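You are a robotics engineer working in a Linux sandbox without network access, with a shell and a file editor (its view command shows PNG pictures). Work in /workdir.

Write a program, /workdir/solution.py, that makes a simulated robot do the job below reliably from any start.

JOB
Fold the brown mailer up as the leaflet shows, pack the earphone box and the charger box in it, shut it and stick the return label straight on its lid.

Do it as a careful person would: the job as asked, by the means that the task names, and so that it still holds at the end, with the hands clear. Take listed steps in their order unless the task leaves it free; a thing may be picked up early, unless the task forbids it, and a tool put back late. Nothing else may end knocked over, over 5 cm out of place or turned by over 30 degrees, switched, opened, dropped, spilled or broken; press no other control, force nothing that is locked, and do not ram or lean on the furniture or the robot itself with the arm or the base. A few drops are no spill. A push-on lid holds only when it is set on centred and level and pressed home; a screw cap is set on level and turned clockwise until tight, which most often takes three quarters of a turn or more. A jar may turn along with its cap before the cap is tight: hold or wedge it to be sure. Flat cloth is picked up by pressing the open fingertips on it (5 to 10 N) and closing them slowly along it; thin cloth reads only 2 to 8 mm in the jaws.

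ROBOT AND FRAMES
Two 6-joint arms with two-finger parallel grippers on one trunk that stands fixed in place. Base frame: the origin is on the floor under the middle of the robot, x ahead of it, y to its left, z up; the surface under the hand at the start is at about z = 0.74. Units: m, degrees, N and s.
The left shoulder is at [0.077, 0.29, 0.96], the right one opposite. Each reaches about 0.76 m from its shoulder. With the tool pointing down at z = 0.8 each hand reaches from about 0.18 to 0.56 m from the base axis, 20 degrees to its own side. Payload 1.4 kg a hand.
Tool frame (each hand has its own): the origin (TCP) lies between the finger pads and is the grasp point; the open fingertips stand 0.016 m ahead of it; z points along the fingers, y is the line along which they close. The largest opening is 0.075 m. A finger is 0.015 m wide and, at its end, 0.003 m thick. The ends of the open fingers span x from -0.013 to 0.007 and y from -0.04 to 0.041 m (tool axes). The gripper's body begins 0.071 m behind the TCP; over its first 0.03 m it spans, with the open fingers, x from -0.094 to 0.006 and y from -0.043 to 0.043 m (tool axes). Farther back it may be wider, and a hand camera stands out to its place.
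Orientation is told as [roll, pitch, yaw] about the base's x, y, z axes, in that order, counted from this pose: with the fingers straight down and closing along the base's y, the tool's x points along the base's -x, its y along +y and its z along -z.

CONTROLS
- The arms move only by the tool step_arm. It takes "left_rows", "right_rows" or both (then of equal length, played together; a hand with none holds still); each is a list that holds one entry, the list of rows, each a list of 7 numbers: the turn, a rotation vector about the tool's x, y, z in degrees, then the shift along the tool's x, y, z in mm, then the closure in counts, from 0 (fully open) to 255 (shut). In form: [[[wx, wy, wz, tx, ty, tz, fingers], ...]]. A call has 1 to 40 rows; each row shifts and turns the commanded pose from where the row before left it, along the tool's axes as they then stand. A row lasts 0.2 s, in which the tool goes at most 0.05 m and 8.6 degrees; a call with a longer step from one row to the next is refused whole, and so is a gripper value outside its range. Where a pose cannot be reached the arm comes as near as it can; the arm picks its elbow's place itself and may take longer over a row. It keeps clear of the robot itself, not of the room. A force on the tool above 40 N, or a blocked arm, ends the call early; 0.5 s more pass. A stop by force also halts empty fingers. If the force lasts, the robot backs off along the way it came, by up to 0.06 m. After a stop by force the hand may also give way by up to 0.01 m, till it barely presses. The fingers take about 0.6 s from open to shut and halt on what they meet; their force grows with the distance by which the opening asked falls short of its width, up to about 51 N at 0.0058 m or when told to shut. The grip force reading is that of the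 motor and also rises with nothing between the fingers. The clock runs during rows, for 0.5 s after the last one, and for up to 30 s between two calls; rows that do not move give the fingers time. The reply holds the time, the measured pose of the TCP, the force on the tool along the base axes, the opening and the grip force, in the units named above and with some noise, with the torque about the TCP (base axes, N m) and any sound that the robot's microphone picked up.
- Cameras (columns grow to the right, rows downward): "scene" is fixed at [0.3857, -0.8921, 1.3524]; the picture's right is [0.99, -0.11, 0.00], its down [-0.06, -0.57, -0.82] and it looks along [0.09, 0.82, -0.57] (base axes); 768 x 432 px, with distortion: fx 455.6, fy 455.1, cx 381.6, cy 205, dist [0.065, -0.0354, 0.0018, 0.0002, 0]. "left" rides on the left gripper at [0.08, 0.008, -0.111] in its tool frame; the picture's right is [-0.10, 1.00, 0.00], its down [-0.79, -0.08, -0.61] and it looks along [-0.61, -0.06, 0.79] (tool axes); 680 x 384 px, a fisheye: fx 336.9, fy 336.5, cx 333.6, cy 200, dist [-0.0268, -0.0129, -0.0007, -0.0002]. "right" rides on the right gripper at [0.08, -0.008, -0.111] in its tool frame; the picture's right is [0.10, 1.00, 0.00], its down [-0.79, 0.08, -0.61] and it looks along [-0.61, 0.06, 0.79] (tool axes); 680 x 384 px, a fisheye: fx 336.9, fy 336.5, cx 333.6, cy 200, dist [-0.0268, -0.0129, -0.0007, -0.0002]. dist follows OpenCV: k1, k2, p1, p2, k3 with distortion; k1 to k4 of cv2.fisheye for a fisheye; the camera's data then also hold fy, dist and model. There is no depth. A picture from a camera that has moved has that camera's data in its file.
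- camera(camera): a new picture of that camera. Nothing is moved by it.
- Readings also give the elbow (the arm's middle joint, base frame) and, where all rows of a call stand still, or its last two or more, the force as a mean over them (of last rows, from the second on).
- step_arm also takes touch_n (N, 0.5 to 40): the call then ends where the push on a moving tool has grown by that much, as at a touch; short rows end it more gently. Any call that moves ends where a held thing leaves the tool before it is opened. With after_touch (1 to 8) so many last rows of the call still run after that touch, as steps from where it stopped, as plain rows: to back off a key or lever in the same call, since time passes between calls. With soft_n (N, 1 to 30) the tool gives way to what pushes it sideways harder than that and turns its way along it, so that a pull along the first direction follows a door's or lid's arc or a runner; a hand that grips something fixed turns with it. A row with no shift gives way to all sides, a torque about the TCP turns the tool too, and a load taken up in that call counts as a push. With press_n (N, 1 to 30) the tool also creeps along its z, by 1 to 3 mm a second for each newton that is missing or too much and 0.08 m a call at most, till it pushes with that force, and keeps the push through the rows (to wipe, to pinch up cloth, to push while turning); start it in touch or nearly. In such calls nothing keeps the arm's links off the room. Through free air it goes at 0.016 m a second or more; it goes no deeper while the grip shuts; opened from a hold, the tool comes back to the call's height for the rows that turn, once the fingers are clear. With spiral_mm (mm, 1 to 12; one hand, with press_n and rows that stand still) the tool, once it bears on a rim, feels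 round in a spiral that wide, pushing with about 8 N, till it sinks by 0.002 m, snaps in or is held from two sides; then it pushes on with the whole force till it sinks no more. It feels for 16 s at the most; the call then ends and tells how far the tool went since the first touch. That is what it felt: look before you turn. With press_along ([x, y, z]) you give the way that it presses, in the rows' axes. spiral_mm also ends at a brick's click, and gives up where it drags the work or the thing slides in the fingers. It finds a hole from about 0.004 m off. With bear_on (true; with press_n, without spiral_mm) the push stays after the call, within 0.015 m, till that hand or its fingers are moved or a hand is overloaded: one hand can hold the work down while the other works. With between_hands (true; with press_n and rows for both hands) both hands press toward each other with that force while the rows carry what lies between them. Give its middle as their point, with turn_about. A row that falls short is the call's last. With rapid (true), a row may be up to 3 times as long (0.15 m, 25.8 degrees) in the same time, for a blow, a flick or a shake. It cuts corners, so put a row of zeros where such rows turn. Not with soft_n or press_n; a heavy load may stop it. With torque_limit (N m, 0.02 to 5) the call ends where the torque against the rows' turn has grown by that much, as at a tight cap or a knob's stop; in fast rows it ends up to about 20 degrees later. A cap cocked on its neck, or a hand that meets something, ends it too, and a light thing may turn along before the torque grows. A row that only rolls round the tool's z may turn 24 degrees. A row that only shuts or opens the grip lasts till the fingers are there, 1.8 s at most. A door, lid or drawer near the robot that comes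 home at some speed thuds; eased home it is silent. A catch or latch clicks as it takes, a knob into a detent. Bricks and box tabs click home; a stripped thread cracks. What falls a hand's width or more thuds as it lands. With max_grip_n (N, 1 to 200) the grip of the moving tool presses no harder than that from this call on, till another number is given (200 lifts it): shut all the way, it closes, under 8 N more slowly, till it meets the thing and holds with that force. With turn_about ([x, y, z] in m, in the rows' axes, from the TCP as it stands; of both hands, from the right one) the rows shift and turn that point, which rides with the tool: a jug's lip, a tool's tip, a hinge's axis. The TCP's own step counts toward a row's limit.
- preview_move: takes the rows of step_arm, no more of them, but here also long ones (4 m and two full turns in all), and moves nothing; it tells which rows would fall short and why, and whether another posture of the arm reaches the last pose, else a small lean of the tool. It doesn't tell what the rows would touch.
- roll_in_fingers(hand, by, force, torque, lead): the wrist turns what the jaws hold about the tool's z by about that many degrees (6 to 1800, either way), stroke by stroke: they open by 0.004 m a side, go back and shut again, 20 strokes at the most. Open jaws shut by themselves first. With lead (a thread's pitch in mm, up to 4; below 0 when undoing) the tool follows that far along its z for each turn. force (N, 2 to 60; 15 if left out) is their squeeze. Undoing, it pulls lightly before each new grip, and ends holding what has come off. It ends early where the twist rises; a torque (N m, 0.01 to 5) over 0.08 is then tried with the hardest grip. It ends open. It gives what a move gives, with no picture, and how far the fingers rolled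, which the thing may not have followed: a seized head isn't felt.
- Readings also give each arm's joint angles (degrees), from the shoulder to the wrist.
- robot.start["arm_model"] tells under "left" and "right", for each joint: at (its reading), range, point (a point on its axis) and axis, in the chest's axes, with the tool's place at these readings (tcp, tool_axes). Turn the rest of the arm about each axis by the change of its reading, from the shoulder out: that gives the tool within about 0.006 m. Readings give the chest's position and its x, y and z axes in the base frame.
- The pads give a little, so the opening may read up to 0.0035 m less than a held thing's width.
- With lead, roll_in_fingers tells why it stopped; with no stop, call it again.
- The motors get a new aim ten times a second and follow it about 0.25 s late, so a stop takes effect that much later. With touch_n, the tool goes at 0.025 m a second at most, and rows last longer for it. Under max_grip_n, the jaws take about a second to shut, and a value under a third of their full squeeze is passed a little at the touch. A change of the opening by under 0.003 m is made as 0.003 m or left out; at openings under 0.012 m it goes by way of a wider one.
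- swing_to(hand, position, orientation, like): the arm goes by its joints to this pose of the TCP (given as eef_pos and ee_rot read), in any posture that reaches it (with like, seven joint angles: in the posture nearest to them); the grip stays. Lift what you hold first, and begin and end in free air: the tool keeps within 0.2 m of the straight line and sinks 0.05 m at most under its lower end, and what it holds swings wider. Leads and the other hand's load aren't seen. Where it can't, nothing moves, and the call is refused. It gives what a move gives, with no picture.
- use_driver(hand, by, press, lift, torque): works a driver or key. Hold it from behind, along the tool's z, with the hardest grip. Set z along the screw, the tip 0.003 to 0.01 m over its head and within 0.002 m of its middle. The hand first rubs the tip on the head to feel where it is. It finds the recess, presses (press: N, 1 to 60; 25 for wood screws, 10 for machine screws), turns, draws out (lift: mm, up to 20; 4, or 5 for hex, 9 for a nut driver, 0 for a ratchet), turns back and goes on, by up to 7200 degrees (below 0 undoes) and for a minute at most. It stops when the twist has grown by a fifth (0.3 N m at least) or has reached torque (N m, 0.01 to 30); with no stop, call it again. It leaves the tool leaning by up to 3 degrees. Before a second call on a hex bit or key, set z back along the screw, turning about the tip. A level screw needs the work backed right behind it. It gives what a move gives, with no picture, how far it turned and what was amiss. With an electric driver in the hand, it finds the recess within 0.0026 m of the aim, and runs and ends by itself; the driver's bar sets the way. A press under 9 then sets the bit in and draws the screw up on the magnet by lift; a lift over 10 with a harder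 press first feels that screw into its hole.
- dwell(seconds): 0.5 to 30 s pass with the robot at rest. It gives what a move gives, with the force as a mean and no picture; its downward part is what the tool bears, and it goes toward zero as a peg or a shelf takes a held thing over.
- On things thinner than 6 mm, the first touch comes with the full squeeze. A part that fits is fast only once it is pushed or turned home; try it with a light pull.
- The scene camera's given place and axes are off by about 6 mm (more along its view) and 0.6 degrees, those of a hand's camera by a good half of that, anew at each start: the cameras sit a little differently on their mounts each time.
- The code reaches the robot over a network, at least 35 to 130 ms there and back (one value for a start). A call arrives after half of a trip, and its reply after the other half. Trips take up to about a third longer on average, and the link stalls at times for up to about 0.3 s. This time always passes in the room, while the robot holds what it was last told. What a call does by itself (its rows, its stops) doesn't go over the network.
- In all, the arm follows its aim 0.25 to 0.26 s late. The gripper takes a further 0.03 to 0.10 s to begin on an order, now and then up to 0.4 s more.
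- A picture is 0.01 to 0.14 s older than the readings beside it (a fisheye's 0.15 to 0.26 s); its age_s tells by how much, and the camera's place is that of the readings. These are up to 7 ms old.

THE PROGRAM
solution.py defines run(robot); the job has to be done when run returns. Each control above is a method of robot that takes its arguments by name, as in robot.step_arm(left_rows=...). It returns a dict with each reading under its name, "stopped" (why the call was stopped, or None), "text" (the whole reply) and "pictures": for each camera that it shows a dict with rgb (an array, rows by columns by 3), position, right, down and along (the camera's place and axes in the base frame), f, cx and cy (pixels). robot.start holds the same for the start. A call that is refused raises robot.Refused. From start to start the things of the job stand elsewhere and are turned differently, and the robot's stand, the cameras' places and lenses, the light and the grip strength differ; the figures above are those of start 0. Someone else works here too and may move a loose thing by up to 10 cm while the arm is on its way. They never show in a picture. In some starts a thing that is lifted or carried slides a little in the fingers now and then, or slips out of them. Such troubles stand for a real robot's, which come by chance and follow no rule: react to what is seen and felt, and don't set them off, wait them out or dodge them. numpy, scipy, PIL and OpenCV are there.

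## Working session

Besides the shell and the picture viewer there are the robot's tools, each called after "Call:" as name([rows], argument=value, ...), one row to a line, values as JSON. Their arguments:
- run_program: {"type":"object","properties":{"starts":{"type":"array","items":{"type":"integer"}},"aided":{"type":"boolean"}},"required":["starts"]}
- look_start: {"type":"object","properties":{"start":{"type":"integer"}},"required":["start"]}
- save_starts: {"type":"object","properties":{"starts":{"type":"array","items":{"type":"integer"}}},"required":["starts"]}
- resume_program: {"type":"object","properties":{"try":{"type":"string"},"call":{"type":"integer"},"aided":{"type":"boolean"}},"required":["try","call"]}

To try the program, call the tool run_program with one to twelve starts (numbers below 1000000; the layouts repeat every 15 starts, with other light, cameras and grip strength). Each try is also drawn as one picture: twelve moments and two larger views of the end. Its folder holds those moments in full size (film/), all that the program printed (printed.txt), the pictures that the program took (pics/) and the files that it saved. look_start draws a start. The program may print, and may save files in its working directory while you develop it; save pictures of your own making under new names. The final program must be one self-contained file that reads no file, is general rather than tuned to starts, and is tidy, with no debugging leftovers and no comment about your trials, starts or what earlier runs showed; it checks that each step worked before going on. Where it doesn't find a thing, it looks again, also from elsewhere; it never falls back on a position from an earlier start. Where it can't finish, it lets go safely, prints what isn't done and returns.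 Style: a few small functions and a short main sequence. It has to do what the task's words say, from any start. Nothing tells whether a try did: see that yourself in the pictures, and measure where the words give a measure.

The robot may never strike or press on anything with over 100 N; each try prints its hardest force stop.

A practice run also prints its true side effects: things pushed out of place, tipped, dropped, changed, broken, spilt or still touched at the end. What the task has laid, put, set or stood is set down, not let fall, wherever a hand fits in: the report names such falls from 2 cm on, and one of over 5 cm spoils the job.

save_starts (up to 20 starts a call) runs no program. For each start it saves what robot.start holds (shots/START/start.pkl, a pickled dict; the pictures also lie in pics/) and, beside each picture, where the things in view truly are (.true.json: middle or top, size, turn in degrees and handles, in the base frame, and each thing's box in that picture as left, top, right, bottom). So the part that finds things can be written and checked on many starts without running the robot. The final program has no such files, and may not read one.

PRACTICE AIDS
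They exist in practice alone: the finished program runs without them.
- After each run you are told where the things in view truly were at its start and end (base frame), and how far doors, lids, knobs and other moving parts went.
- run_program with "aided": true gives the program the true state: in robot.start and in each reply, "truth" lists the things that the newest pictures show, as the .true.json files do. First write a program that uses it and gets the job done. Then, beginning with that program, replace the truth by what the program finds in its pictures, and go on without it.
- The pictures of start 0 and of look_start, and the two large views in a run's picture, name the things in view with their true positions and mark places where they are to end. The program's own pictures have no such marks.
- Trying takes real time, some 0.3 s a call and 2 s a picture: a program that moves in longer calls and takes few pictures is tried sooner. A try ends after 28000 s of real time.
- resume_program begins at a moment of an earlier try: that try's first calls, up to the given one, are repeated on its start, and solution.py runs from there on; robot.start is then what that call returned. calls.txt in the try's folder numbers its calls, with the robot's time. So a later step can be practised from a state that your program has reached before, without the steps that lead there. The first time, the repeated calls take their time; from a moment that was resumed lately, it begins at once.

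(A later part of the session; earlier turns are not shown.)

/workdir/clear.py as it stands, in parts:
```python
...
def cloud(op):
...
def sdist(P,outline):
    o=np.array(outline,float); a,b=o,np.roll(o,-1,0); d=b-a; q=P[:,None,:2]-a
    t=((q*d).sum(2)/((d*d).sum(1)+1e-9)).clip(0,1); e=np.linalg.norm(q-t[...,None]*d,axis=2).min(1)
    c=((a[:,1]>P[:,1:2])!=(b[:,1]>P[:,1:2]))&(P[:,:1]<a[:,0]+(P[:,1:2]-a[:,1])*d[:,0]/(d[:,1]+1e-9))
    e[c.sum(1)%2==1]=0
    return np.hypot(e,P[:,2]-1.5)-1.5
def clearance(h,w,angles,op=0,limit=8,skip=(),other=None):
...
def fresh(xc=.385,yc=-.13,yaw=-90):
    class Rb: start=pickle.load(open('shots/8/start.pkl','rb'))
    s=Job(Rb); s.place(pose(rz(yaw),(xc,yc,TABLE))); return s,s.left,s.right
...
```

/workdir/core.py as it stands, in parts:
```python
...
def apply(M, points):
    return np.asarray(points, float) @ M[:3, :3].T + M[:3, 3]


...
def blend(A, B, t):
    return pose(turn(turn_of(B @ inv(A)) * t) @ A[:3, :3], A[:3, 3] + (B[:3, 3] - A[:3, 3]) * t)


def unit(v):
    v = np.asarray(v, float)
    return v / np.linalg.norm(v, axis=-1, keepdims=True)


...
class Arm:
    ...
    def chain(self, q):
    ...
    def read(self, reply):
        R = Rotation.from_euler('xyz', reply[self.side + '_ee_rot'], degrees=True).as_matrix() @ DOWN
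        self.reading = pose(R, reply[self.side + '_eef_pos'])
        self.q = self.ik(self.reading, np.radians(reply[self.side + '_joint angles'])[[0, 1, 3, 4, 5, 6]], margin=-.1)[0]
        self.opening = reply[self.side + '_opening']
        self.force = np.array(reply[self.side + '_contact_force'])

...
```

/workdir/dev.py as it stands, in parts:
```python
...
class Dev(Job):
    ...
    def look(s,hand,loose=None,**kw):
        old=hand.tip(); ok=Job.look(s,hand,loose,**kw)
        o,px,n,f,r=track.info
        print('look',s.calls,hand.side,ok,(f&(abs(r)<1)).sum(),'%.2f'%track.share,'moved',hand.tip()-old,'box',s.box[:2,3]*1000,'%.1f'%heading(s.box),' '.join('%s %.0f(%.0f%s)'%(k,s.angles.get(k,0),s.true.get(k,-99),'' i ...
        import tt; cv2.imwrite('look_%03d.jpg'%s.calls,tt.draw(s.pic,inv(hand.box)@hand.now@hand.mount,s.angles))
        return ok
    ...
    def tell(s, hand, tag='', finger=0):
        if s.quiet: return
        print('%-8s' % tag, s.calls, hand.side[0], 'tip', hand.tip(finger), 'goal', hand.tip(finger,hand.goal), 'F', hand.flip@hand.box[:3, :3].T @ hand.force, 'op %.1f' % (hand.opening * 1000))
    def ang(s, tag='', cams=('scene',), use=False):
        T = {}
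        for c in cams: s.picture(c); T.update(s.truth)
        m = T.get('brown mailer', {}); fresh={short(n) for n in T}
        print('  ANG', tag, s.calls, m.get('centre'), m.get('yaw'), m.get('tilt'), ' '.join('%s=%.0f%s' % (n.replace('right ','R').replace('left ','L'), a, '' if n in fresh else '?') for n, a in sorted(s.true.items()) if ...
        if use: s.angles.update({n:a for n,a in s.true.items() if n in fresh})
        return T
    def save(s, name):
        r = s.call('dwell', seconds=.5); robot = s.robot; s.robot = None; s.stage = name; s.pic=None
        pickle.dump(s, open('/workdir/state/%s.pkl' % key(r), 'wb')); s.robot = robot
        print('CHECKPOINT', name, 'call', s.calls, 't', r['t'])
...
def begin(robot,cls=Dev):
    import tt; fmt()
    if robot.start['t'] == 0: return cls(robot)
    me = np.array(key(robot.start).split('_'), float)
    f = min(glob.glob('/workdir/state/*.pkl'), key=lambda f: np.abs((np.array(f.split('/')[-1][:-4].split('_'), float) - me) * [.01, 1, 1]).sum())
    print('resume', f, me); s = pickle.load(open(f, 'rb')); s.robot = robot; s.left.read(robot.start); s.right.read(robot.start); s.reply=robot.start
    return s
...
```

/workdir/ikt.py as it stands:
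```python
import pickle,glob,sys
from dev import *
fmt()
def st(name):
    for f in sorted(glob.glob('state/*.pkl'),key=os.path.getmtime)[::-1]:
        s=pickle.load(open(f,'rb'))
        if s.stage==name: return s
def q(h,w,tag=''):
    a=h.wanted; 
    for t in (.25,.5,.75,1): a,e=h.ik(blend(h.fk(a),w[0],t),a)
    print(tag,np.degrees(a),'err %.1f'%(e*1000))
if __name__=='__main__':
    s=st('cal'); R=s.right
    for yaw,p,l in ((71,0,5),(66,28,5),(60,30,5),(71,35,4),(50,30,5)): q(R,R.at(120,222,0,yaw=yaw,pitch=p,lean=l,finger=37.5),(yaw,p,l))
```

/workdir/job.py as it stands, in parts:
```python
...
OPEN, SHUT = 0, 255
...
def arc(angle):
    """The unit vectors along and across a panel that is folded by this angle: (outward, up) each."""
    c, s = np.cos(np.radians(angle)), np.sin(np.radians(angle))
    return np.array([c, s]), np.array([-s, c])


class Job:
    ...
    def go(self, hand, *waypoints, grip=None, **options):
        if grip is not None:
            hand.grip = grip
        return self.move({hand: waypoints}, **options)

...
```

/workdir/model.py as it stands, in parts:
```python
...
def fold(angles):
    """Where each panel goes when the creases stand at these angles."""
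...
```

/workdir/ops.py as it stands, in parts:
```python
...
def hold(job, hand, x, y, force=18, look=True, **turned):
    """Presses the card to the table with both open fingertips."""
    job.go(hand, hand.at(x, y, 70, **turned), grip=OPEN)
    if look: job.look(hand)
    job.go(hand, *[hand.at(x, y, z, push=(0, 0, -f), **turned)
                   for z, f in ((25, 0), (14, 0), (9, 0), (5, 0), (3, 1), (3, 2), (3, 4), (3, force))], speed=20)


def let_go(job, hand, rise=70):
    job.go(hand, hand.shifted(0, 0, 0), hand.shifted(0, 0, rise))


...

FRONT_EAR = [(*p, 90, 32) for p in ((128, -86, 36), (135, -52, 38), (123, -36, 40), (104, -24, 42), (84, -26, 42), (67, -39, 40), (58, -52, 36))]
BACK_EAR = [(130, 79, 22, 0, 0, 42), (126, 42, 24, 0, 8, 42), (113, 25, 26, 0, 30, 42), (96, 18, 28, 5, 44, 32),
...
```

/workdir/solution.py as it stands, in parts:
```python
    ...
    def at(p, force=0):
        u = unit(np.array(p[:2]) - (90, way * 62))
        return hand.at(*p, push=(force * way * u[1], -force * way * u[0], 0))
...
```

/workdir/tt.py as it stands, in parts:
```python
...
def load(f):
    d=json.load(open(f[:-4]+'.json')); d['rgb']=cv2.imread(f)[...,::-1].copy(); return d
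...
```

View /workdir/pics/a.png

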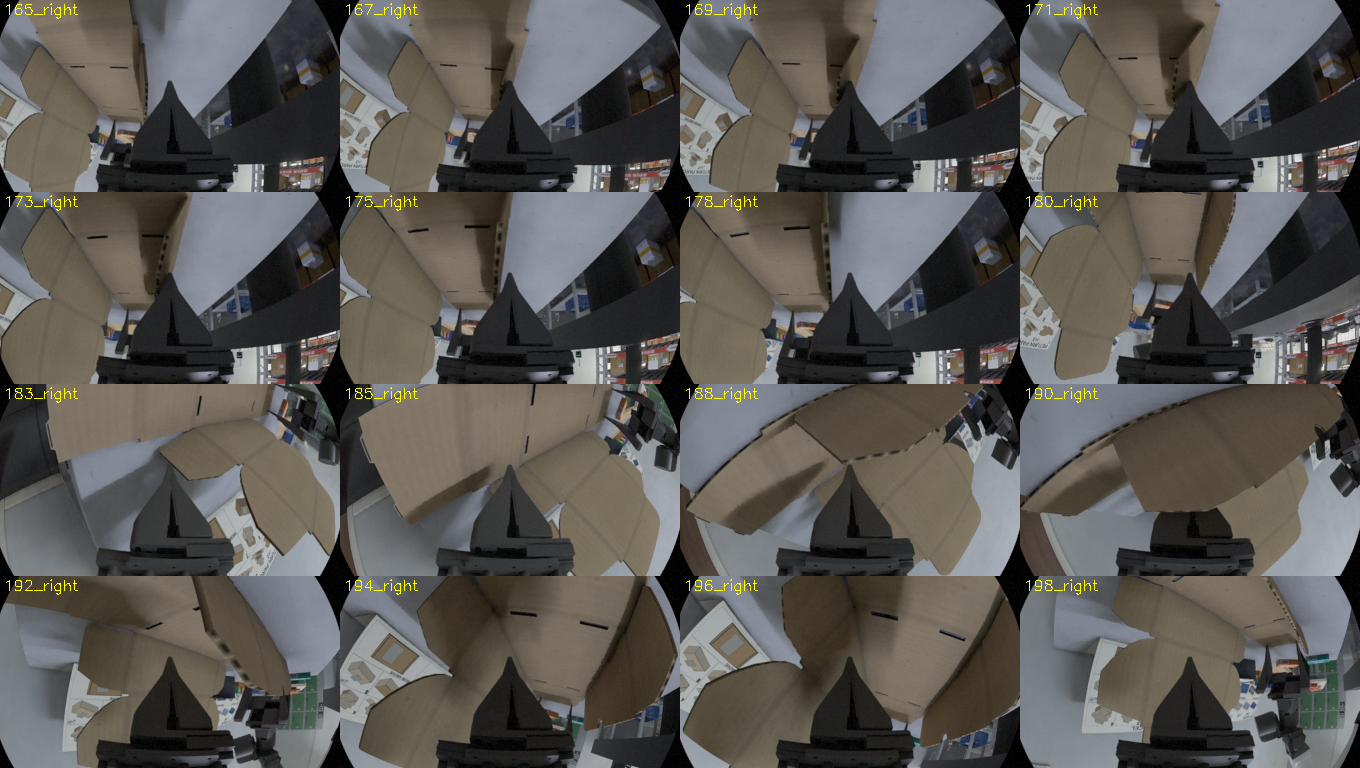

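```bash
cd /workdir
cat > t1.py <<'E'
from clear import *
def contact(h,name,A,a,r,z,ori,way):
    u,n=arc(a); C=cloud(0)
    Mw=fold(A)['back' if way>0 else 'front']; y0=abs(apply(Mw,(0,way*(56.5+z)*MM,CARD/2))[1])/MM
    for off in np.arange(30,-10,-.5):
        p=np.array([90,y0])+(r*u-off*n)*(1,-1)
        w=h.at(p[0],way*p[1],z,*ori); W=apply(inv(h.box)@w[0],C)
        P=apply(inv(fold({**A,name:a})[name]),W)/MM; d=sdist(P,PANELS[name][3])
        if d.min()<0:
            return w,'off %.1f cz %.0f cr %.0f'%(off,W[d<0,2].mean()/MM,abs(P[d<0,0].mean())-90)
    return w,'none'
def show(end,table,A,side,xc=.385,yc=-.14):
    s,L,R=fresh(xc,yc); h=R if side=='right' else L; way=1 if end=='back' else -1; name=side+' '+end+' ear'
    for a,r,z,wall,*ori in table:
        B={**A,end:wall}; w,t=contact(h,name,B,a,r,z,ori,way)
        print(side[0],a,h.tip(0,w[0]),t,clearance(h,w,{**B,name:a},0,skip=[name,'base',side+' outer']))
if __name__=='__main__':
    A={'front':80,'back':80}
    F=[(-6,36,12,80,-55,0,28),(20,36,12,86,-45,0,25),(55,36,12,86,-20,0,22),(90,36,12,80,10,5,20),(125,36,12,75,40,15,14),(155,38,12,72,65,25,6)]
    B=[(-10,36,12,80,0,-5,42),(20,36,12,86,0,0,42),(55,36,12,86,0,10,42),(90,36,12,80,0,25,40),(125,36,12,75,25,35,15),(155,38,12,72,60,33,-10)]
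    for side in ('right','left'):
        show('front',F,A,side); show('back',B,A,side)
E
python t1.py
```

```text
r -6 [124.1 -78.8  12. ] off 16.5 cz 22 cr 52 q[-15  15 155  -9  69  44] 
r 20 [127.2 -54.4  12. ] off 10.0 cz 19 cr 52 q[-13  21 143   3  69  35] 
r 55 [116.8 -32.1  12. ] off 7.5 cz 16 cr 50 q[ -7  30 124  21  69  14] 
r 90 [ 96.  -22.6  12. ] off 6.0 cz 14 cr 47 q[  1  34 115  29  70  -8] lid -1@z96[t-96,-56]; Rwing -1@z108[t-94,-84]
r 125 [ 73.4 -27.2  12. ] off 5.0 cz 14 cr 41 q[  9  29 120  24  71 -28] lid -0@z105[t-94,-67]; Rwing 3@z121[t-94,-84]
r 155 [ 57.7 -39.6  12. ] off 5.0 cz 12 cr 38 q[ 13  22 131  14  67 -49] 
r -10 [124.3  71.2  12. ] off 6.5 cz 45 cr 50 q[-10  67  63  66  50 -18] 
r 20 [124.5  46.9  12. ] off 2.0 cz 14 cr 34 q[-12  56  83  51  49 -15] 
r 55 [113.1  29.6  12. ] off 3.0 cz 14 cr 35 q[-12  44 106  27  47  -7] Rwing 7@z107[t-44,-67]
r 90 [93.5 22.6 12. ] off 3.5 cz 14 cr 36 q[-10  33 131  -9  50   9] Rwing -1@z129[t-94,-67]
r 125 [77.5 24.4 12. ] off 10.0 cz 22 cr 33 q[  3  26 134  -9  65 -11] lid 6@z123[t-100,-50]; Rwing -1@z124[t-100,-59]
r 155 [59.8 35.1 12. ] off 10.0 cz 19 cr 43 q[ 12  25 134  -8  72 -46] 
l -6 [124.1 -78.8  12. ] off 16.5 cz 22 cr 52 q[ 48  27 135 -10  96 101] 
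l 20 [127.2 -54.4  12. ] off 10.0 cz 19 cr 52 q[ 41  31 127  -2  89  87] 
l 55 [116.8 -32.1  12. ] off 7.5 cz 16 cr 50 q[ 37  40 106  15  78  59] 
l 90 [ 96.  -22.6  12. ] off 6.0 cz 14 cr 47 q[40 49 87 29 75 32] lid -1@z96[t-96,-56]; Lwing -1@z112[t-94,-84]
l 125 [ 73.4 -27.2  12. ] off 5.0 cz 14 cr 41 q[45 51 81 31 78  9] lid -0@z105[t-94,-67]; Lwing 3@z121[t-94,-84]
l 155 [ 57.7 -39.6  12. ] off 5.0 cz 12 cr 38 q[ 50  46  90  20  78 -11] 
l -10 [124.3  71.2  12. ] off 6.5 cz 45 cr 50 q[23 65 65 36 50 26] 
l 20 [124.5  46.9  12. ] off 2.0 cz 14 cr 34 q[25 56 85 19 53 32] 
l 55 [113.1  29.6  12. ] off 3.0 cz 14 cr 35 q[ 28  47 104  -4  60  41] Lwing 7@z107[t-44,-67]
l 90 [93.5 22.6 12. ] off 3.5 cz 14 cr 36 q[ 36  42 118 -24  77  50] Lwing -1@z129[t-94,-67]
l 125 [77.5 24.4 12. ] off 10.0 cz 22 cr 33 q[ 43  43 104  -4  89  23] lid 6@z123[t-100,-50]; Lwing -1@z124[t-100,-59]
l 155 [59.8 35.1 12. ] off 10.0 cz 19 cr 43 q[ 49  48  92   6  92 -15] 
```

```bash
cd /workdir; cat > search.py <<'E'
# orientation search with DP (dev only)
from clear import *
import itertools
def motor_cloud(h,a):
    F,ax,pt=h.chain(a); I=inv(F); c=np.array((-.044,0,-.186)); d=unit(I[:3,:3]@ax[4]); d=d*np.sign(d@(I[:3,:3]@(F[:3,3]-pt[3]))); e1=unit(np.cross(d,(0,0,1)))
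    return np.array([c+d*l+.03*(np.cos(t)*e1+np.sin(t)*np.array([0,0,1])) for l in np.arange(-.07,.096,.016) for t in np.arange(0,6.28,.6)])
def surface(A,skip=()):
    P=[]
    for n,M in fold(A).items():
        if n in skip: continue
        o=np.array(PANELS[n][3]); g=np.array([(x,y,1.5) for x in np.arange(o[:,0].min(),o[:,0].max()+.1,3) for y in np.arange(o[:,1].min(),o[:,1].max()+.1,3)])
        P.append(apply(M,g[sdist(g,o)<0]*MM))
    return cKDTree(np.vstack(P))
WORLDS=[fresh(*p) for p in ((.365,-.07),(.41,-.18))]
def feasible(args,kw={},C=None,tree=None,margin=.06):
    """min clearance over both hands and the poses, or None where out of reach"""
    worst=99
    for s,L,R in WORLDS:
        for h in (R,L):
            M=h.at(*args,**kw)[0]; a,e=h.ik(blend(h.fk(h.q),M,.5),h.q); a,e=h.ik(M,a,0,margin)
            if e>3e-4: return None
            if apply(M,C)[:,0].min()<.165: return None
            W=apply(inv(h.box)@M,motor_cloud(h,a))*np.diag(h.flip)
            worst=min(worst,tree.query(W,distance_upper_bound=.05)[0].min()/MM)
    return worst
def best_path(cands,w=.03):
    """cands: per step list of (cost,R,info)"""
    tot=np.array([c[0] for c in cands[0]]); back=[]
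    for A,B in zip(cands,cands[1:]):
        Ra,Rb=np.array([c[1].ravel() for c in A]),np.array([c[1].ravel() for c in B])
        D=np.degrees(np.arccos(((Ra@Rb.T-1)/2).clip(-1,1))); T=tot[:,None]+w*D**2/3
        back.append(T.argmin(0)); tot=T.min(0)+[c[0] for c in B]
    i=tot.argmin(); out=[cands[-1][i]]
    for b,c in zip(back[::-1],cands[-2::-1]): i=b[i]; out.append(c[i])
    return out[::-1]
E
cat > t1.py <<'E'
from search import *
import sys
end=sys.argv[1]; way=1 if end=='back' else -1; name='right '+end+' ear'; s,L,h=WORLDS[0]; C=cloud(0); near=C[C[:,2]>-.07]; cands=[]
for a,wall in ((-10,80),(20,86),(50,86),(80,82),(105,78),(130,75),(155,72)):
    A={'front':80,'back':80,end:wall}
    if end=='front': A['right back ear']=88
    tree=surface(A,[name,'base','right outer','right top','right inner']); u,n=arc(a); r,z=36,12; out=[]
    y0=abs(apply(fold(A)[end],(0,way*(56.5+z)*MM,CARD/2))[1])/MM; E=inv(fold({**A,name:a})[name]); o=PANELS[name][3]
    for ori in itertools.product(range(-45,121,15),range(-10,46,9),range(-40,56,8)):
        p=np.array([90,y0])+r*u*(1,-1); M=inv(h.box)@h.at(p[0],way*p[1],z,*ori)[0]
        P=apply(E@M,near)/MM; Q=P.copy(); Q[:,2]=1.5; ins=sdist(Q,o)<0
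        if ins.sum()<2: continue
        i=np.where(ins)[0][P[ins,2].argmax()]; off=P[i,2]; cz=apply(M,near[i])[2]/MM
        if cz>26 or off>14: continue
        p=p-off*n*(1,-1); M=inv(h.box)@h.at(p[0],way*p[1],z,*ori)[0]; W=apply(M,C); far=C[:,2]<0
        cl=min(tree.query(W[far],distance_upper_bound=.05)[0].min()/MM,W[C[:,2]<-.03,2].min()/MM-8)
        if cl<5: continue
        f=feasible((p[0],way*p[1],z,*ori),{},C,tree)
        if f is None or f<5: continue
        cl=min(cl,f); rob=max(0,(P[ins,2]-off+(apply(M,near[ins])[:,2]/MM-cz)*.12).max())
        out.append((cz*.5+rob+max(0,16-cl)*1.5,M[:3,:3],(a,round(p[0]),round(way*p[1]),ori,'cz %.0f cl %.0f rob %.1f'%(cz,cl,rob))))
    print(a,len(out),end='; '); cands.append(out)
print()
for c in best_path([c for c in cands if c]): print(c[2])
E
(time python t1.py front > /tmp/f.txt) 2>&1 | grep real & python t1.py back > /tmp/b.txt; wait; cat /tmp/f.txt /tmp/b.txt
```

```text
real	1m22.798s
-10 2; 20 57; 50 123; 80 126; 105 106; 130 106; 155 116; 
(-10, 125, -69, (75, 26, -24), 'cz 13 cl 12 rob 5.1')
(20, 126, -52, (75, 35, -24), 'cz 20 cl 15 rob 0.6')
(50, 121, -36, (75, 44, -16), 'cz 21 cl 18 rob 2.5')
(80, 106, -24, (60, 44, 16), 'cz 21 cl 24 rob 2.0')
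(105, 88, -22, (60, 44, 16), 'cz 21 cl 16 rob 0.0')
(130, 70, -29, (60, 44, 24), 'cz 13 cl 16 rob 0.0')
(155, 59, -41, (60, 35, 24), 'cz 13 cl 18 rob 0.0')
-10 0; 20 27; 50 48; 80 54; 105 72; 130 113; 155 130; 
(20, 126, 50, (-45, -10, 48), 'cz 18 cl 16 rob 1.2')
(50, 114, 31, (-45, -10, 40), 'cz 14 cl 24 rob 0.0')
(80, 99, 23, (-45, -10, 40), 'cz 14 cl 24 rob 0.0')
(105, 84, 23, (-45, -1, 40), 'cz 14 cl 25 rob 0.0')
(130, 70, 29, (-45, 8, 40), 'cz 14 cl 18 rob 0.0')
(155, 60, 39, (-45, 8, 40), 'cz 15 cl 12 rob 0.0')
```

```bash
cd /workdir; cat > t2.py <<'E'
from clear import *
def contact(h,name,A,a,r,z,ori,way):
    u,n=arc(a); C=cloud(0)
    Mw=fold(A)['back' if way>0 else 'front']; y0=abs(apply(Mw,(0,way*(56.5+z)*MM,CARD/2))[1])/MM
    for off in np.arange(30,-10,-.5):
        p=np.array([90,y0])+(r*u-off*n)*(1,-1)
        w=h.at(p[0],way*p[1],z,*ori); W=apply(inv(h.box)@w[0],C)
        P=apply(inv(fold({**A,name:a})[name]),W)/MM; d=sdist(P,PANELS[name][3])
        if d.min()<0:
            return w,'off %.1f cz %.0f cr %.0f'%(off,W[d<0,2].mean()/MM,abs(P[d<0,0].mean())-90)
    return w,'none'
def show(end,table,A,side,xc=.385,yc=-.14):
    s,L,R=fresh(xc,yc); h=R if side=='right' else L; way=1 if end=='back' else -1; name=side+' '+end+' ear'
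    for a,r,z,wall,*ori in table:
        B={**A,end:wall}; w,t=contact(h,name,B,a,r,z,ori,way)
        print(side[0],a,h.tip(0,w[0]),t,clearance(h,w,{**B,name:a},0,skip=[name,'base',side+' outer'],limit=12))
A={'front':80,'back':80}
F=[(-6,36,12,80,75,28,-26),(20,36,12,86,75,35,-24),(50,36,12,86,72,42,-12),(80,36,12,82,62,42,12),(105,36,12,78,60,42,18),(130,36,12,75,60,40,24),(155,36,12,72,60,35,24)]
B=[(-10,36,12,80,-20,-10,48),(-10,36,12,80,-35,-20,48),(-10,36,12,80,-10,-10,48),(20,36,12,86,-30,-10,48),(50,36,12,86,-40,-8,42),(80,36,12,82,-45,-5,40),(105,36,12,78,-45,0,40),(130,36,12,75,-45,8,40),(155,36,12,72,-45,10,40)]
show('front',F,{**A,'right back ear':88},'right'); show('back',B,A,'right');show('back',B,A,'left',.41,-.18)
s,L,R=fresh()
for p in ((125,92,12),(150,92,14),(175,92,16),(175,92,60),(190,40,80)): print(p,clearance(R,R.at(*p,-20,-10,48),{**A,'right back ear':-10},limit=14))
E
python t2.py
```

```text
r -6 [125.4 -66.3  12. ] off 4.0 cz 16 cr 31 q[  5   8 169 -31  72 -71] front 11@z66[t-42,-23]
r 20 [126.4 -52.1  12. ] off 7.5 cz 20 cr 28 q[ -3  11 165 -27  61 -77] 
r 50 [121.6 -36.8  12. ] off 11.0 cz 45 cr 33 q[ -8  16 151  -8  51 -77] 
r 80 [107.1 -24.6  12. ] off 11.0 cz 41 cr 43 q[ -7  27 132  15  47 -62] 
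r 105 [ 88.4 -22.2  12. ] off 8.0 cz 21 cr 43 q[ -5  30 128  17  45 -56] Rback ear 11@z65[t-40,-20]
r 130 [ 70.3 -29.1  12. ] off 4.5 cz 13 cr 34 q[ -2  32 124  22  44 -53] 
r 155 [ 59.3 -40.9  12. ] off 4.5 cz 13 cr 36 q[  2  31 124  23  48 -50] 
r -10 [123.9  73.7  12. ] off 9.0 cz 39 cr 51 q[-14  61  78  49  42  -3] 
r -10 [123.8  74.2  12. ] off 9.5 cz 19 cr 52 q[-16  62  80  47  39   6] TABLE 10
r -10 [124.4  70.7  12. ] off 6.0 cz 37 cr 51 q[-13  69  63  66  44 -15] 
r 20 [124.3  46.4  12. ] off 1.5 cz 15 cr 45 q[-17  51 100  29  41   9] 
r 50 [114.3  30.7  12. ] off 1.5 cz 14 cr 34 q[-15  41 118   9  49  26] 
r 80 [98.7 23.2 12. ] off 2.5 cz 14 cr 34 q[-12  35 129  -4  54  38] 
r 105 [84.1 23.3 12. ] off 3.5 cz 14 cr 34 q[ -8  32 136 -14  59  44] 
r 130 [69.9 29.5 12. ] off 4.0 cz 14 cr 35 q[ -3  29 142 -27  68  52] 
r 155 [59.9 39.6 12. ] off 6.0 cz 16 cr 25 q[  0  30 142 -29  71  55] front 9@z77[t66,-97]; back 10@z15[t-6,16]
l -10 [123.9  73.7  12. ] off 9.0 cz 39 cr 51 q[25 64 74 11 50 52] 
l -10 [123.8  74.2  12. ] off 9.5 cz 19 cr 52 q[24 63 80  3 49 63] TABLE 10
l -10 [124.4  70.7  12. ] off 6.0 cz 37 cr 51 q[24 71 58 28 45 39] 
l 20 [124.3  46.4  12. ] off 1.5 cz 15 cr 45 q[ 27  55  96 -10  57  64] 
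l 50 [114.3  30.7  12. ] off 1.5 cz 14 cr 34 q[ 32  49 104 -12  70  76] 
l 80 [98.7 23.2 12. ] off 2.5 cz 14 cr 34 q[ 37  48 106 -13  80  84] 
l 105 [84.1 23.3 12. ] off 3.5 cz 14 cr 34 q[ 40  48 105 -12  87  86] 
l 130 [69.9 29.5 12. ] off 4.0 cz 14 cr 35 q[ 45  48 102 -10  98  90] 
l 155 [59.9 39.6 12. ] off 6.0 cz 16 cr 25 q[ 45  50  98  -8 100  90] front 9@z77[t66,-97]; back 10@z15[t-6,16]
(125, 92, 12) q[-13  64  72  51  42   0] 
(150, 92, 14) q[-16  66  67  57  42  -5] 
(175, 92, 16) q[-19  69  61  63  43  -9] 
(175, 92, 60) q[-19  64  61  69  43  -9] 
(190, 40, 80) q[-23  53  78  67  44 -15] 
```

```bash
cd /workdir; python - <<'E'
s=open('ops.py').read()
a=s.index('FRONT_EAR')
s=s[:a]+'''EARS = {'front': ((-25, 75, 28, -26), (-6, 75, 28, -26), (20, 75, 35, -24), (50, 75, 44, -16), (80, 60, 44, 16), (105, 60, 44, 18), (130, 60, 42, 24), (158, 60, 35, 24)),
        'back': ((-40, -20, -10, 48), (-10, -20, -10, 48), (20, -30, -10, 48), (50, -40, -8, 42), (80, -45, -5, 40), (105, -45, 0, 40), (130, -45, 6, 40), (158, -45, 8, 40))}


def fold_ear(job, hand, end):
    """Sweeps an ear round with a fingertip, low down so that its wall is hardly loaded."""
    way, table = (1 if end == 'back' else -1), np.array(EARS[end])

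    def at(a, force=0., out=0, up=0):
        u, n = arc(a)
        x, y = 36 * u - 5 * n
        turned = [np.interp(a, table[:, 0], column) for column in table.T[1:]]
        return hand.at(90 + x + out, way * (58.5 - y), 12 + up, *turned, push=(force * n[0], -way * force * n[1], 0))

    first, last = table[0, 0], table[-1, 0]
    job.go(hand, at(first, out=60, up=70), at(first, out=50, up=6), at(first), grip=SHUT, speed=35, spin=7)
    job.tell(hand, 'ear')
    job.go(hand, *[at(a, np.interp(a, [-15, 15], [0, 2.2])) for a in np.linspace(first, last, 14)], at(last, 2.2), spin=6)
    job.tell(hand, 'ear'); job.ang('', (hand.side,))
    job.go(hand, *[at(a, np.interp(a, [90, 158], [0, 1.8])) for a in (140, 120, 100, 80)], at(80, out=30), at(80, out=60, up=70), spin=7)
    job.angles[hand.side + ' ' + end + ' ear'] = 85
    job.ang('', (hand.side,))


def fold_ears(job, hand):
    fold_ear(job, hand, 'back')
    fold_ear(job, hand, 'front')
    job.go(hand, hand.at(150, 0, 100, 90, 30))
    job.look(hand, {'back': 6, 'front': 6, hand.side + ' back ear': 10, hand.side + ' front ear': 10}); job.ang()
'''
open('ops.py','w').write(s)
E
cat > solution.py <<'E'
import sys; sys.path.insert(0,'/workdir')
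from dev import *
from ops import *
def run(robot):
    s=begin(robot); L,R=s.left,s.right
    fold_ears(s,R)
    hold(s,R,170,0,14,yaw=90,pitch=30); let_go(s,L); s.go(L,L.at(150,0,100,90,30))
    s.look(L,{'back':6,'front':6})
    fold_ears(s,L); s.save('ears')
E
```

```text
(no output)
```

Call:
resume_program(try="039_start8", call=135, aided=true)

```text
start 8: the program crashed; ended at 224 s after 23 calls; force stops 1, the hardest at 40 N; side effects: return box right inner is still touched; picture: runs/041_start8/film.png
truly, at the start (base frame, m): brown mailer middle [0.346, -0.119, 0.741], turned -91.0 degrees; earphone box middle [0.285, 0.273, 0.749], turned 2.0 degrees; brown mailer inside top [0.35, -0.119, 0.743], turned -91.0 degrees; charger box middle [0.406, 0.283, 0.75], turned -30.0 degrees; return label middle [0.547, 0.166, 0.815], turned -59.0 degrees; brown mailer left inner wall middle [0.348, 0.081, 0.741], turned to 0.0 degrees (shut 90.0, open 0.0); brown mailer front wall middle [0.256, -0.118, 0.741], turned to 0.0 degrees (shut 90.0, open 0.0); brown mailer left wall top middle [0.348, 0.045, 0.741], turned to 0.0 degrees (shut 90.0, open 0.0); brown mailer left front ear middle [0.259, -0.003, 0.741], turned to -0.0 degrees (shut 90.0, open 0.0); brown mailer left outer wall middle [0.347, 0.008, 0.741], turned to -0.0 degrees (shut 90.0, open 0.0); brown mailer right front ear middle [0.257, -0.233, 0.741], turned to -0.0 degrees (shut 90.0, open 0.0); label feeder middle [0.582, 0.187, 0.777], turned -59.0 degrees; brown mailer right outer wall middle [0.345, -0.246, 0.741], turned to -0.0 degrees (shut 90.0, open 0.0); brown mailer back wall middle [0.436, -0.12, 0.741], turned to -0.0 degrees (shut 90.0, open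 0.0); brown mailer left back ear middle [0.436, -0.005, 0.741], turned to 0.0 degrees (shut 90.0, open 0.0); brown mailer right wall top middle [0.345, -0.283, 0.741], turned to 0.0 degrees (shut 90.0, open 0.0)
truly, at the end (base frame, m): brown mailer middle [0.378, -0.142, 0.742], turned -90.0 degrees; earphone box middle [0.285, 0.273, 0.749], turned 2.0 degrees; brown mailer inside top [0.382, -0.142, 0.743], turned -90.0 degrees; charger box middle [0.406, 0.283, 0.75], turned -30.0 degrees; brown mailer right wall top middle [0.378, -0.305, 0.741], turned to -0.6 degrees (shut 90.0, open 0.0); brown mailer right inner wall middle [0.378, -0.342, 0.742], turned to 0.7 degrees (shut 90.0, open 0.0); brown mailer right outer wall middle [0.378, -0.269, 0.742], turned to 0.0 degrees (shut 90.0, open 0.0); brown mailer left back ear middle [0.452, -0.027, 0.769], turned to -9.5 degrees (shut 90.0, open 0.0); brown mailer left lid wing middle [0.485, -0.035, 0.853], turned to 0.0 degrees (shut 90.0, open 0.0); brown mailer right front ear middle [0.337, -0.232, 0.779], turned to 88.8 degrees (shut 90.0, open 0.0); brown mailer right back ear middle [0.426, -0.236, 0.781], turned to 79.9 degrees (shut 90.0, open 0.0); brown mailer left inner wall middle [0.378, 0.059, 0.742], turned to 0.5 degrees (shut 90.0, open 0.0); brown mailer left wall top middle [0.378, 0.022, 0.742], turned to -0.5 degrees (shut 90.0, open 0.0); brown mailer left outer wall middle [0.378, -0.015, 0.742], turned to 0.0 degrees (shut 90.0, open 0.0); brown mailer right lid wing middle [0.485, -0.248, 0.853], turned to 1.4 degrees (shut 90.0, open 0.0); brown mailer left front ear middle [0.311, -0.027, 0.772], turned to -6.0 degrees (shut 90.0, open 0.0)
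truly, parts that move: brown mailer left inner wall turns from 90 (shut) to 0 (open) degrees: 0 at the start, 0 to 0.5 on the way, 0.5 at the end; brown mailer front wall turns from 90 (shut) to 0 (open) degrees: 0 at the start, 0 to 80 on the way, 74.5 at the end; brown mailer left wall top turns from 90 (shut) to 0 (open) degrees: 0 at the start, -0.5 to 0 on the way, -0.5 at the end; brown mailer left front ear turns from 90 (shut) to 0 (open) degrees: -0 at the start, -6 to -0 on the way, -6 at the end; brown mailer left outer wall turns from 90 (shut) to 0 (open) degrees: -0 at the start, -0 to -0 on the way, 0 at the end; brown mailer right front ear turns from 90 (shut) to 0 (open) degrees: -0 at the start, -6 to 170.7 on the way, 88.8 at the end; brown mailer right outer wall turns from 90 (shut) to 0 (open) degrees: -0 at the start, -0 to -0 on the way, 0 at the end; brown mailer back wall turns from 90 (shut) to 0 (open) degrees: -0 at the start, -0 to 79.6 on the way, 65.2 at the end
.4  85.4  12.1] F [ 0.9  2.6 -1.3] op 0.0
ear      137 r tip [59.5 46.5 16.4] goal [58.5 40.4 12. ] F [ 0.4 -2.1  1.8] op 0.0
  ANG  138 [0.378, -0.142, 0.742] -90.0 0 back=65 front=80 Lback ear=-10? Lfront ear=-6 Rback ear=156 Rfront ear=-6
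  ANG  140 [0.378, -0.142, 0.742] -90.0 0 back=65? front=80? Lback ear=-10 Lfront ear=-6 Rback ear=80 Rfront ear=-6
ear      141 r tip [122.4 -83.7   9.5] goal [120.5 -78.   12.1] F [ 2.1 -0.5  2.3] op 0.0
ear      142 r tip [ 58.  -48.4  11.9] goal [ 58.5 -40.4  12. ] F [ 0.6  2.  -0.4] op 0.0
  ANG  143 [0.378, -0.142, 0.742] -90.0 0 back=65 front=74 Lback ear=-10 Lfront ear=-6 Rback ear=80 Rfront ear=171
  ANG  145 [0.378, -0.142, 0.742] -90.0 0 back=65? front=74? Lback ear=-10 Lfront ear=-6 Rback ear=80 Rfront ear=89
look 148 right True 240 0.69 moved [ 1.  -0.6  0.4] box [ 387.1 -137.8] -89.5 back 65(65?) front 75(74?) right back ear 83(80) right front ear 83(89)
  ANG  149 [0.378, -0.142, 0.742] -90.0 0 back=65? front=74? Lback ear=-10 Lfront ear=-6 Rback ear=80 Rfront ear=89
look 152 right True 212 0.63 moved [-1.8 -0.6 -0.3] box [ 386.9 -137.8] -89.7 
look 157 left True 149 0.55 moved [1.4 2.2 0.4] box [ 386.6 -138. ] -89.5 back 65(65?) front 76(74?)
  NOTE 158 224.5 ['stopped in row 19 (left hand): the force on the tool passed its limit at 40 N (the readings are from after the stop); the commanded pose is now the measured one']
Traceback (most recent call last):
  File "solution.py", line 9, in run
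    fold_ears(s,L); s.save('ears')
    ~~~~~~~~~^^^^^
  File "/workdir/ops.py", line 137, in fold_ears
    fold_ear(job, hand, 'back')
    ~~~~~~~~^^^^^^^^^^^^^^^^^^^
  File "/workdir/ops.py", line 127, in fold_ear
    job.go(hand, at(first, out=60, up=70), at(first, out=50, up=6), at(first), grip=SHUT, speed=35, spin=7)
    ~~~~~~^^^^^^^^^^^^^^^^^^^^^^^^^^^^^^^^^^^^^^^^^^^^^^^^^^^^^^^^^^^^^^^^^^^^^^^^^^^^^^^^^^^^^^^^^^^^^^^^^
  File "/workdir/job.py", line 103, in go
    return self.move({hand: waypoints}, **options)
           ~~~~~~~~~^^^^^^^^^^^^^^^^^^^^^^^^^^^^^^
  File "/workdir/dev.py", line 22, in move
    s.worst=0; ok=Job.move(s,paths,**kw)
                  ~~~~~~~~^^^^^^^^^^^^^^
  File "/workdir/job.py", line 98, in move
    raise Failed('a move was stopped')
core.Failed: a move was stopped
```

```bash
cd /workdir
cat > t2.py <<'E'
from clear import *
import json
from scipy.spatial import ConvexHull
s,L,R=fresh(); C=cloud(0)
for p in ((170,85,18,-20,-10,48),(120,85,12,-20,-10,48),(126,46,12,-30,-10,48),(120,85,12,0,10,45),(120,-80,12,75,28,-26),(120,-36,12,75,44,-16)):
    W=apply(inv(R.box)@R.at(*p)[0],C)/MM; W=W[W[:,2]<85]; print(p,W.min(0),W.max(0), 'X+Y',(W[:,0]+W[:,1]).max())
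for k in range(15):
    T={}
    for f in glob.glob('shots/%d/pics/*.true.json'%k): T.update({t['name']:t for t in json.load(open(f))['things']})
    f=T.get('label feeder'); l=T.get('return label')
    print(k,f and (f['centre'][:2],f['yaw']),l and l['centre'][:2],[(T[n]['centre'][:2],T[n]['yaw']) for n in ('earphone box','charger box') if n in T],[n for n in T if 'brown' not in n and n not in ('label feeder','return label','earphone box','charger box')])
E
python t2.py; sed -n 1,40p top.py; python top.py
```

```text
(170, 85, 18, -20, -10, 48) [168.1   7.6  14.3] [306.9 188.   84.9] X+Y 456.89824917447766
(120, 85, 12, -20, -10, 48) [118.1  -3.3   8.3] [261.4 188.   85. ] X+Y 406.89824917447777
(126, 46, 12, -30, -10, 48) [124.3 -55.4   8.3] [272.6 137.5  85. ] X+Y 363.2479741225868
(120, 85, 12, 0, 10, 45) [117.9 -16.5   9.9] [234.  178.4  85. ] X+Y 398.2834445517526
(120, -80, 12, 75, 28, -26) [  73.4 -169.    10.7] [239.4 -77.   85. ] X+Y 114.31343428169939
(120, -36, 12, 75, 44, -16) [ 104.9 -112.1   11.2] [267.  -27.8  85. ] X+Y 199.5086409876405
0 None [0.587, 0.131] [([0.379, 0.149], -128.0), ([0.389, 0.008], 146.0)] []
1 None [0.625, 0.112] [([0.441, 0.123], 139.0), ([0.536, 0.212], 85.0)] []
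2 ([0.555, 0.101], -121.0) [0.52, 0.122] [([0.359, 0.197], 2.0), ([0.368, 0.036], 29.0)] []
3 None [0.537, 0.072] [([0.317, 0.134], 61.0), ([0.433, 0.066], 119.0)] []
4 None [0.659, 0.264] [([0.483, 0.298], 139.0), ([0.584, 0.175], -110.0)] []
5 None [0.658, 0.105] [([0.476, 0.034], 94.0), ([0.56, 0.105], -70.0)] []
6 None [0.543, 0.187] [([0.27, 0.118], -70.0), ([0.336, 0.248], 39.0)] []
7 None [0.624, 0.099] [([0.361, 0.089], -93.0), ([0.452, 0.084], 148.0)] []
8 ([0.582, 0.187], -59.0) [0.547, 0.166] [([0.285, 0.273], 2.0), ([0.406, 0.283], -30.0)] []
9 None [0.518, 0.157] [([0.225, 0.214], -97.0), ([0.411, 0.144], -121.0)] []
10 None [0.598, 0.109] [([0.439, 0.178], 146.0), ([0.324, 0.158], -137.0)] []
11 None [0.656, -0.058] [([0.393, -0.038], 127.0), ([0.489, 0.068], -168.0)] []
12 ([0.453, 0.162], -84.0) [0.413, 0.158] [([0.309, 0.036], -179.0), ([0.291, 0.173], 126.0)] []
13 ([0.529, 0.207], -73.0) [0.49, 0.195] [([0.33, 0.166], 152.0), ([0.275, 0.266], 148.0)] []
14 None [0.678, 0.036] [([0.393, 0.068], 163.0), ([0.495, 0.078], 115.0)] []
import pickle,json,glob,sys
from model import *
ims=[]
for i in range(15):
    st=pickle.load(open(f'shots/{i}/start.pkl','rb')); p=st['pictures']['scene']
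    S=300; xs=np.arange(1.0,0.0,-1/S); ys=np.arange(.6,-.7,-1/S)
    G=np.stack(np.broadcast_arrays(xs[:,None],ys[None],TABLE),-1)
    uv=project(p,camera_pose(p),G.reshape(-1,3)).reshape(*G.shape[:2],2)
    im=np.nan_to_num(sample(p['rgb'].astype(np.float32),uv)); im=(255*(im/255)**.7).astype(np.uint8)[...,::-1].copy()
    px=lambda q:(int((.6-q[1])*S),int((1-q[0])*S))
    for x in np.arange(.2,.9,.2): cv2.line(im,px((x,.6)),px((x,-.7)),(0,200,200),1)
    for y in (-.3,0,.3): cv2.line(im,px((0,y)),px((1,y)),(0,200,200),1)
    T={}
    for f in glob.glob(f'shots/{i}/pics/*.true.json'): T.update({t['name']:t for t in json.load(open(f))['things']})
    m=T['brown mailer']; M=pose(rz(m['yaw']),m['centre'])
    [cv2.circle(im,px(q),0,(0,0,255),-1) for q in apply(M,RIM)]
    for n,sz,off,col in (('earphone box',(.088,.05),0,(255,255,0)),('charger box',(.08,.046),0,(0,128,255)),('return label',(.12,.118),.04,(255,0,255))):
        if n in T:
            t=T[n]; M=pose(rz(t['yaw']),t['centre']); c=np.array([[1,1,0],[1,-1,0],[-1,-1,0],[-1,1,0]])*[sz[0]/2,sz[1]/2,0]+[0,off,0]
            cv2.polylines(im,[np.array([px(q) for q in apply(M,c)])],True,col,1)
    cv2.putText(im,str(i),(3,20),0,.7,(0,255,0),2); ims.append(im)
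ims.append(ims[0]*0)
cv2.imwrite('pics/a.png',np.vstack([np.hstack(ims[i:i+4]) for i in range(0,16,4)]))
```

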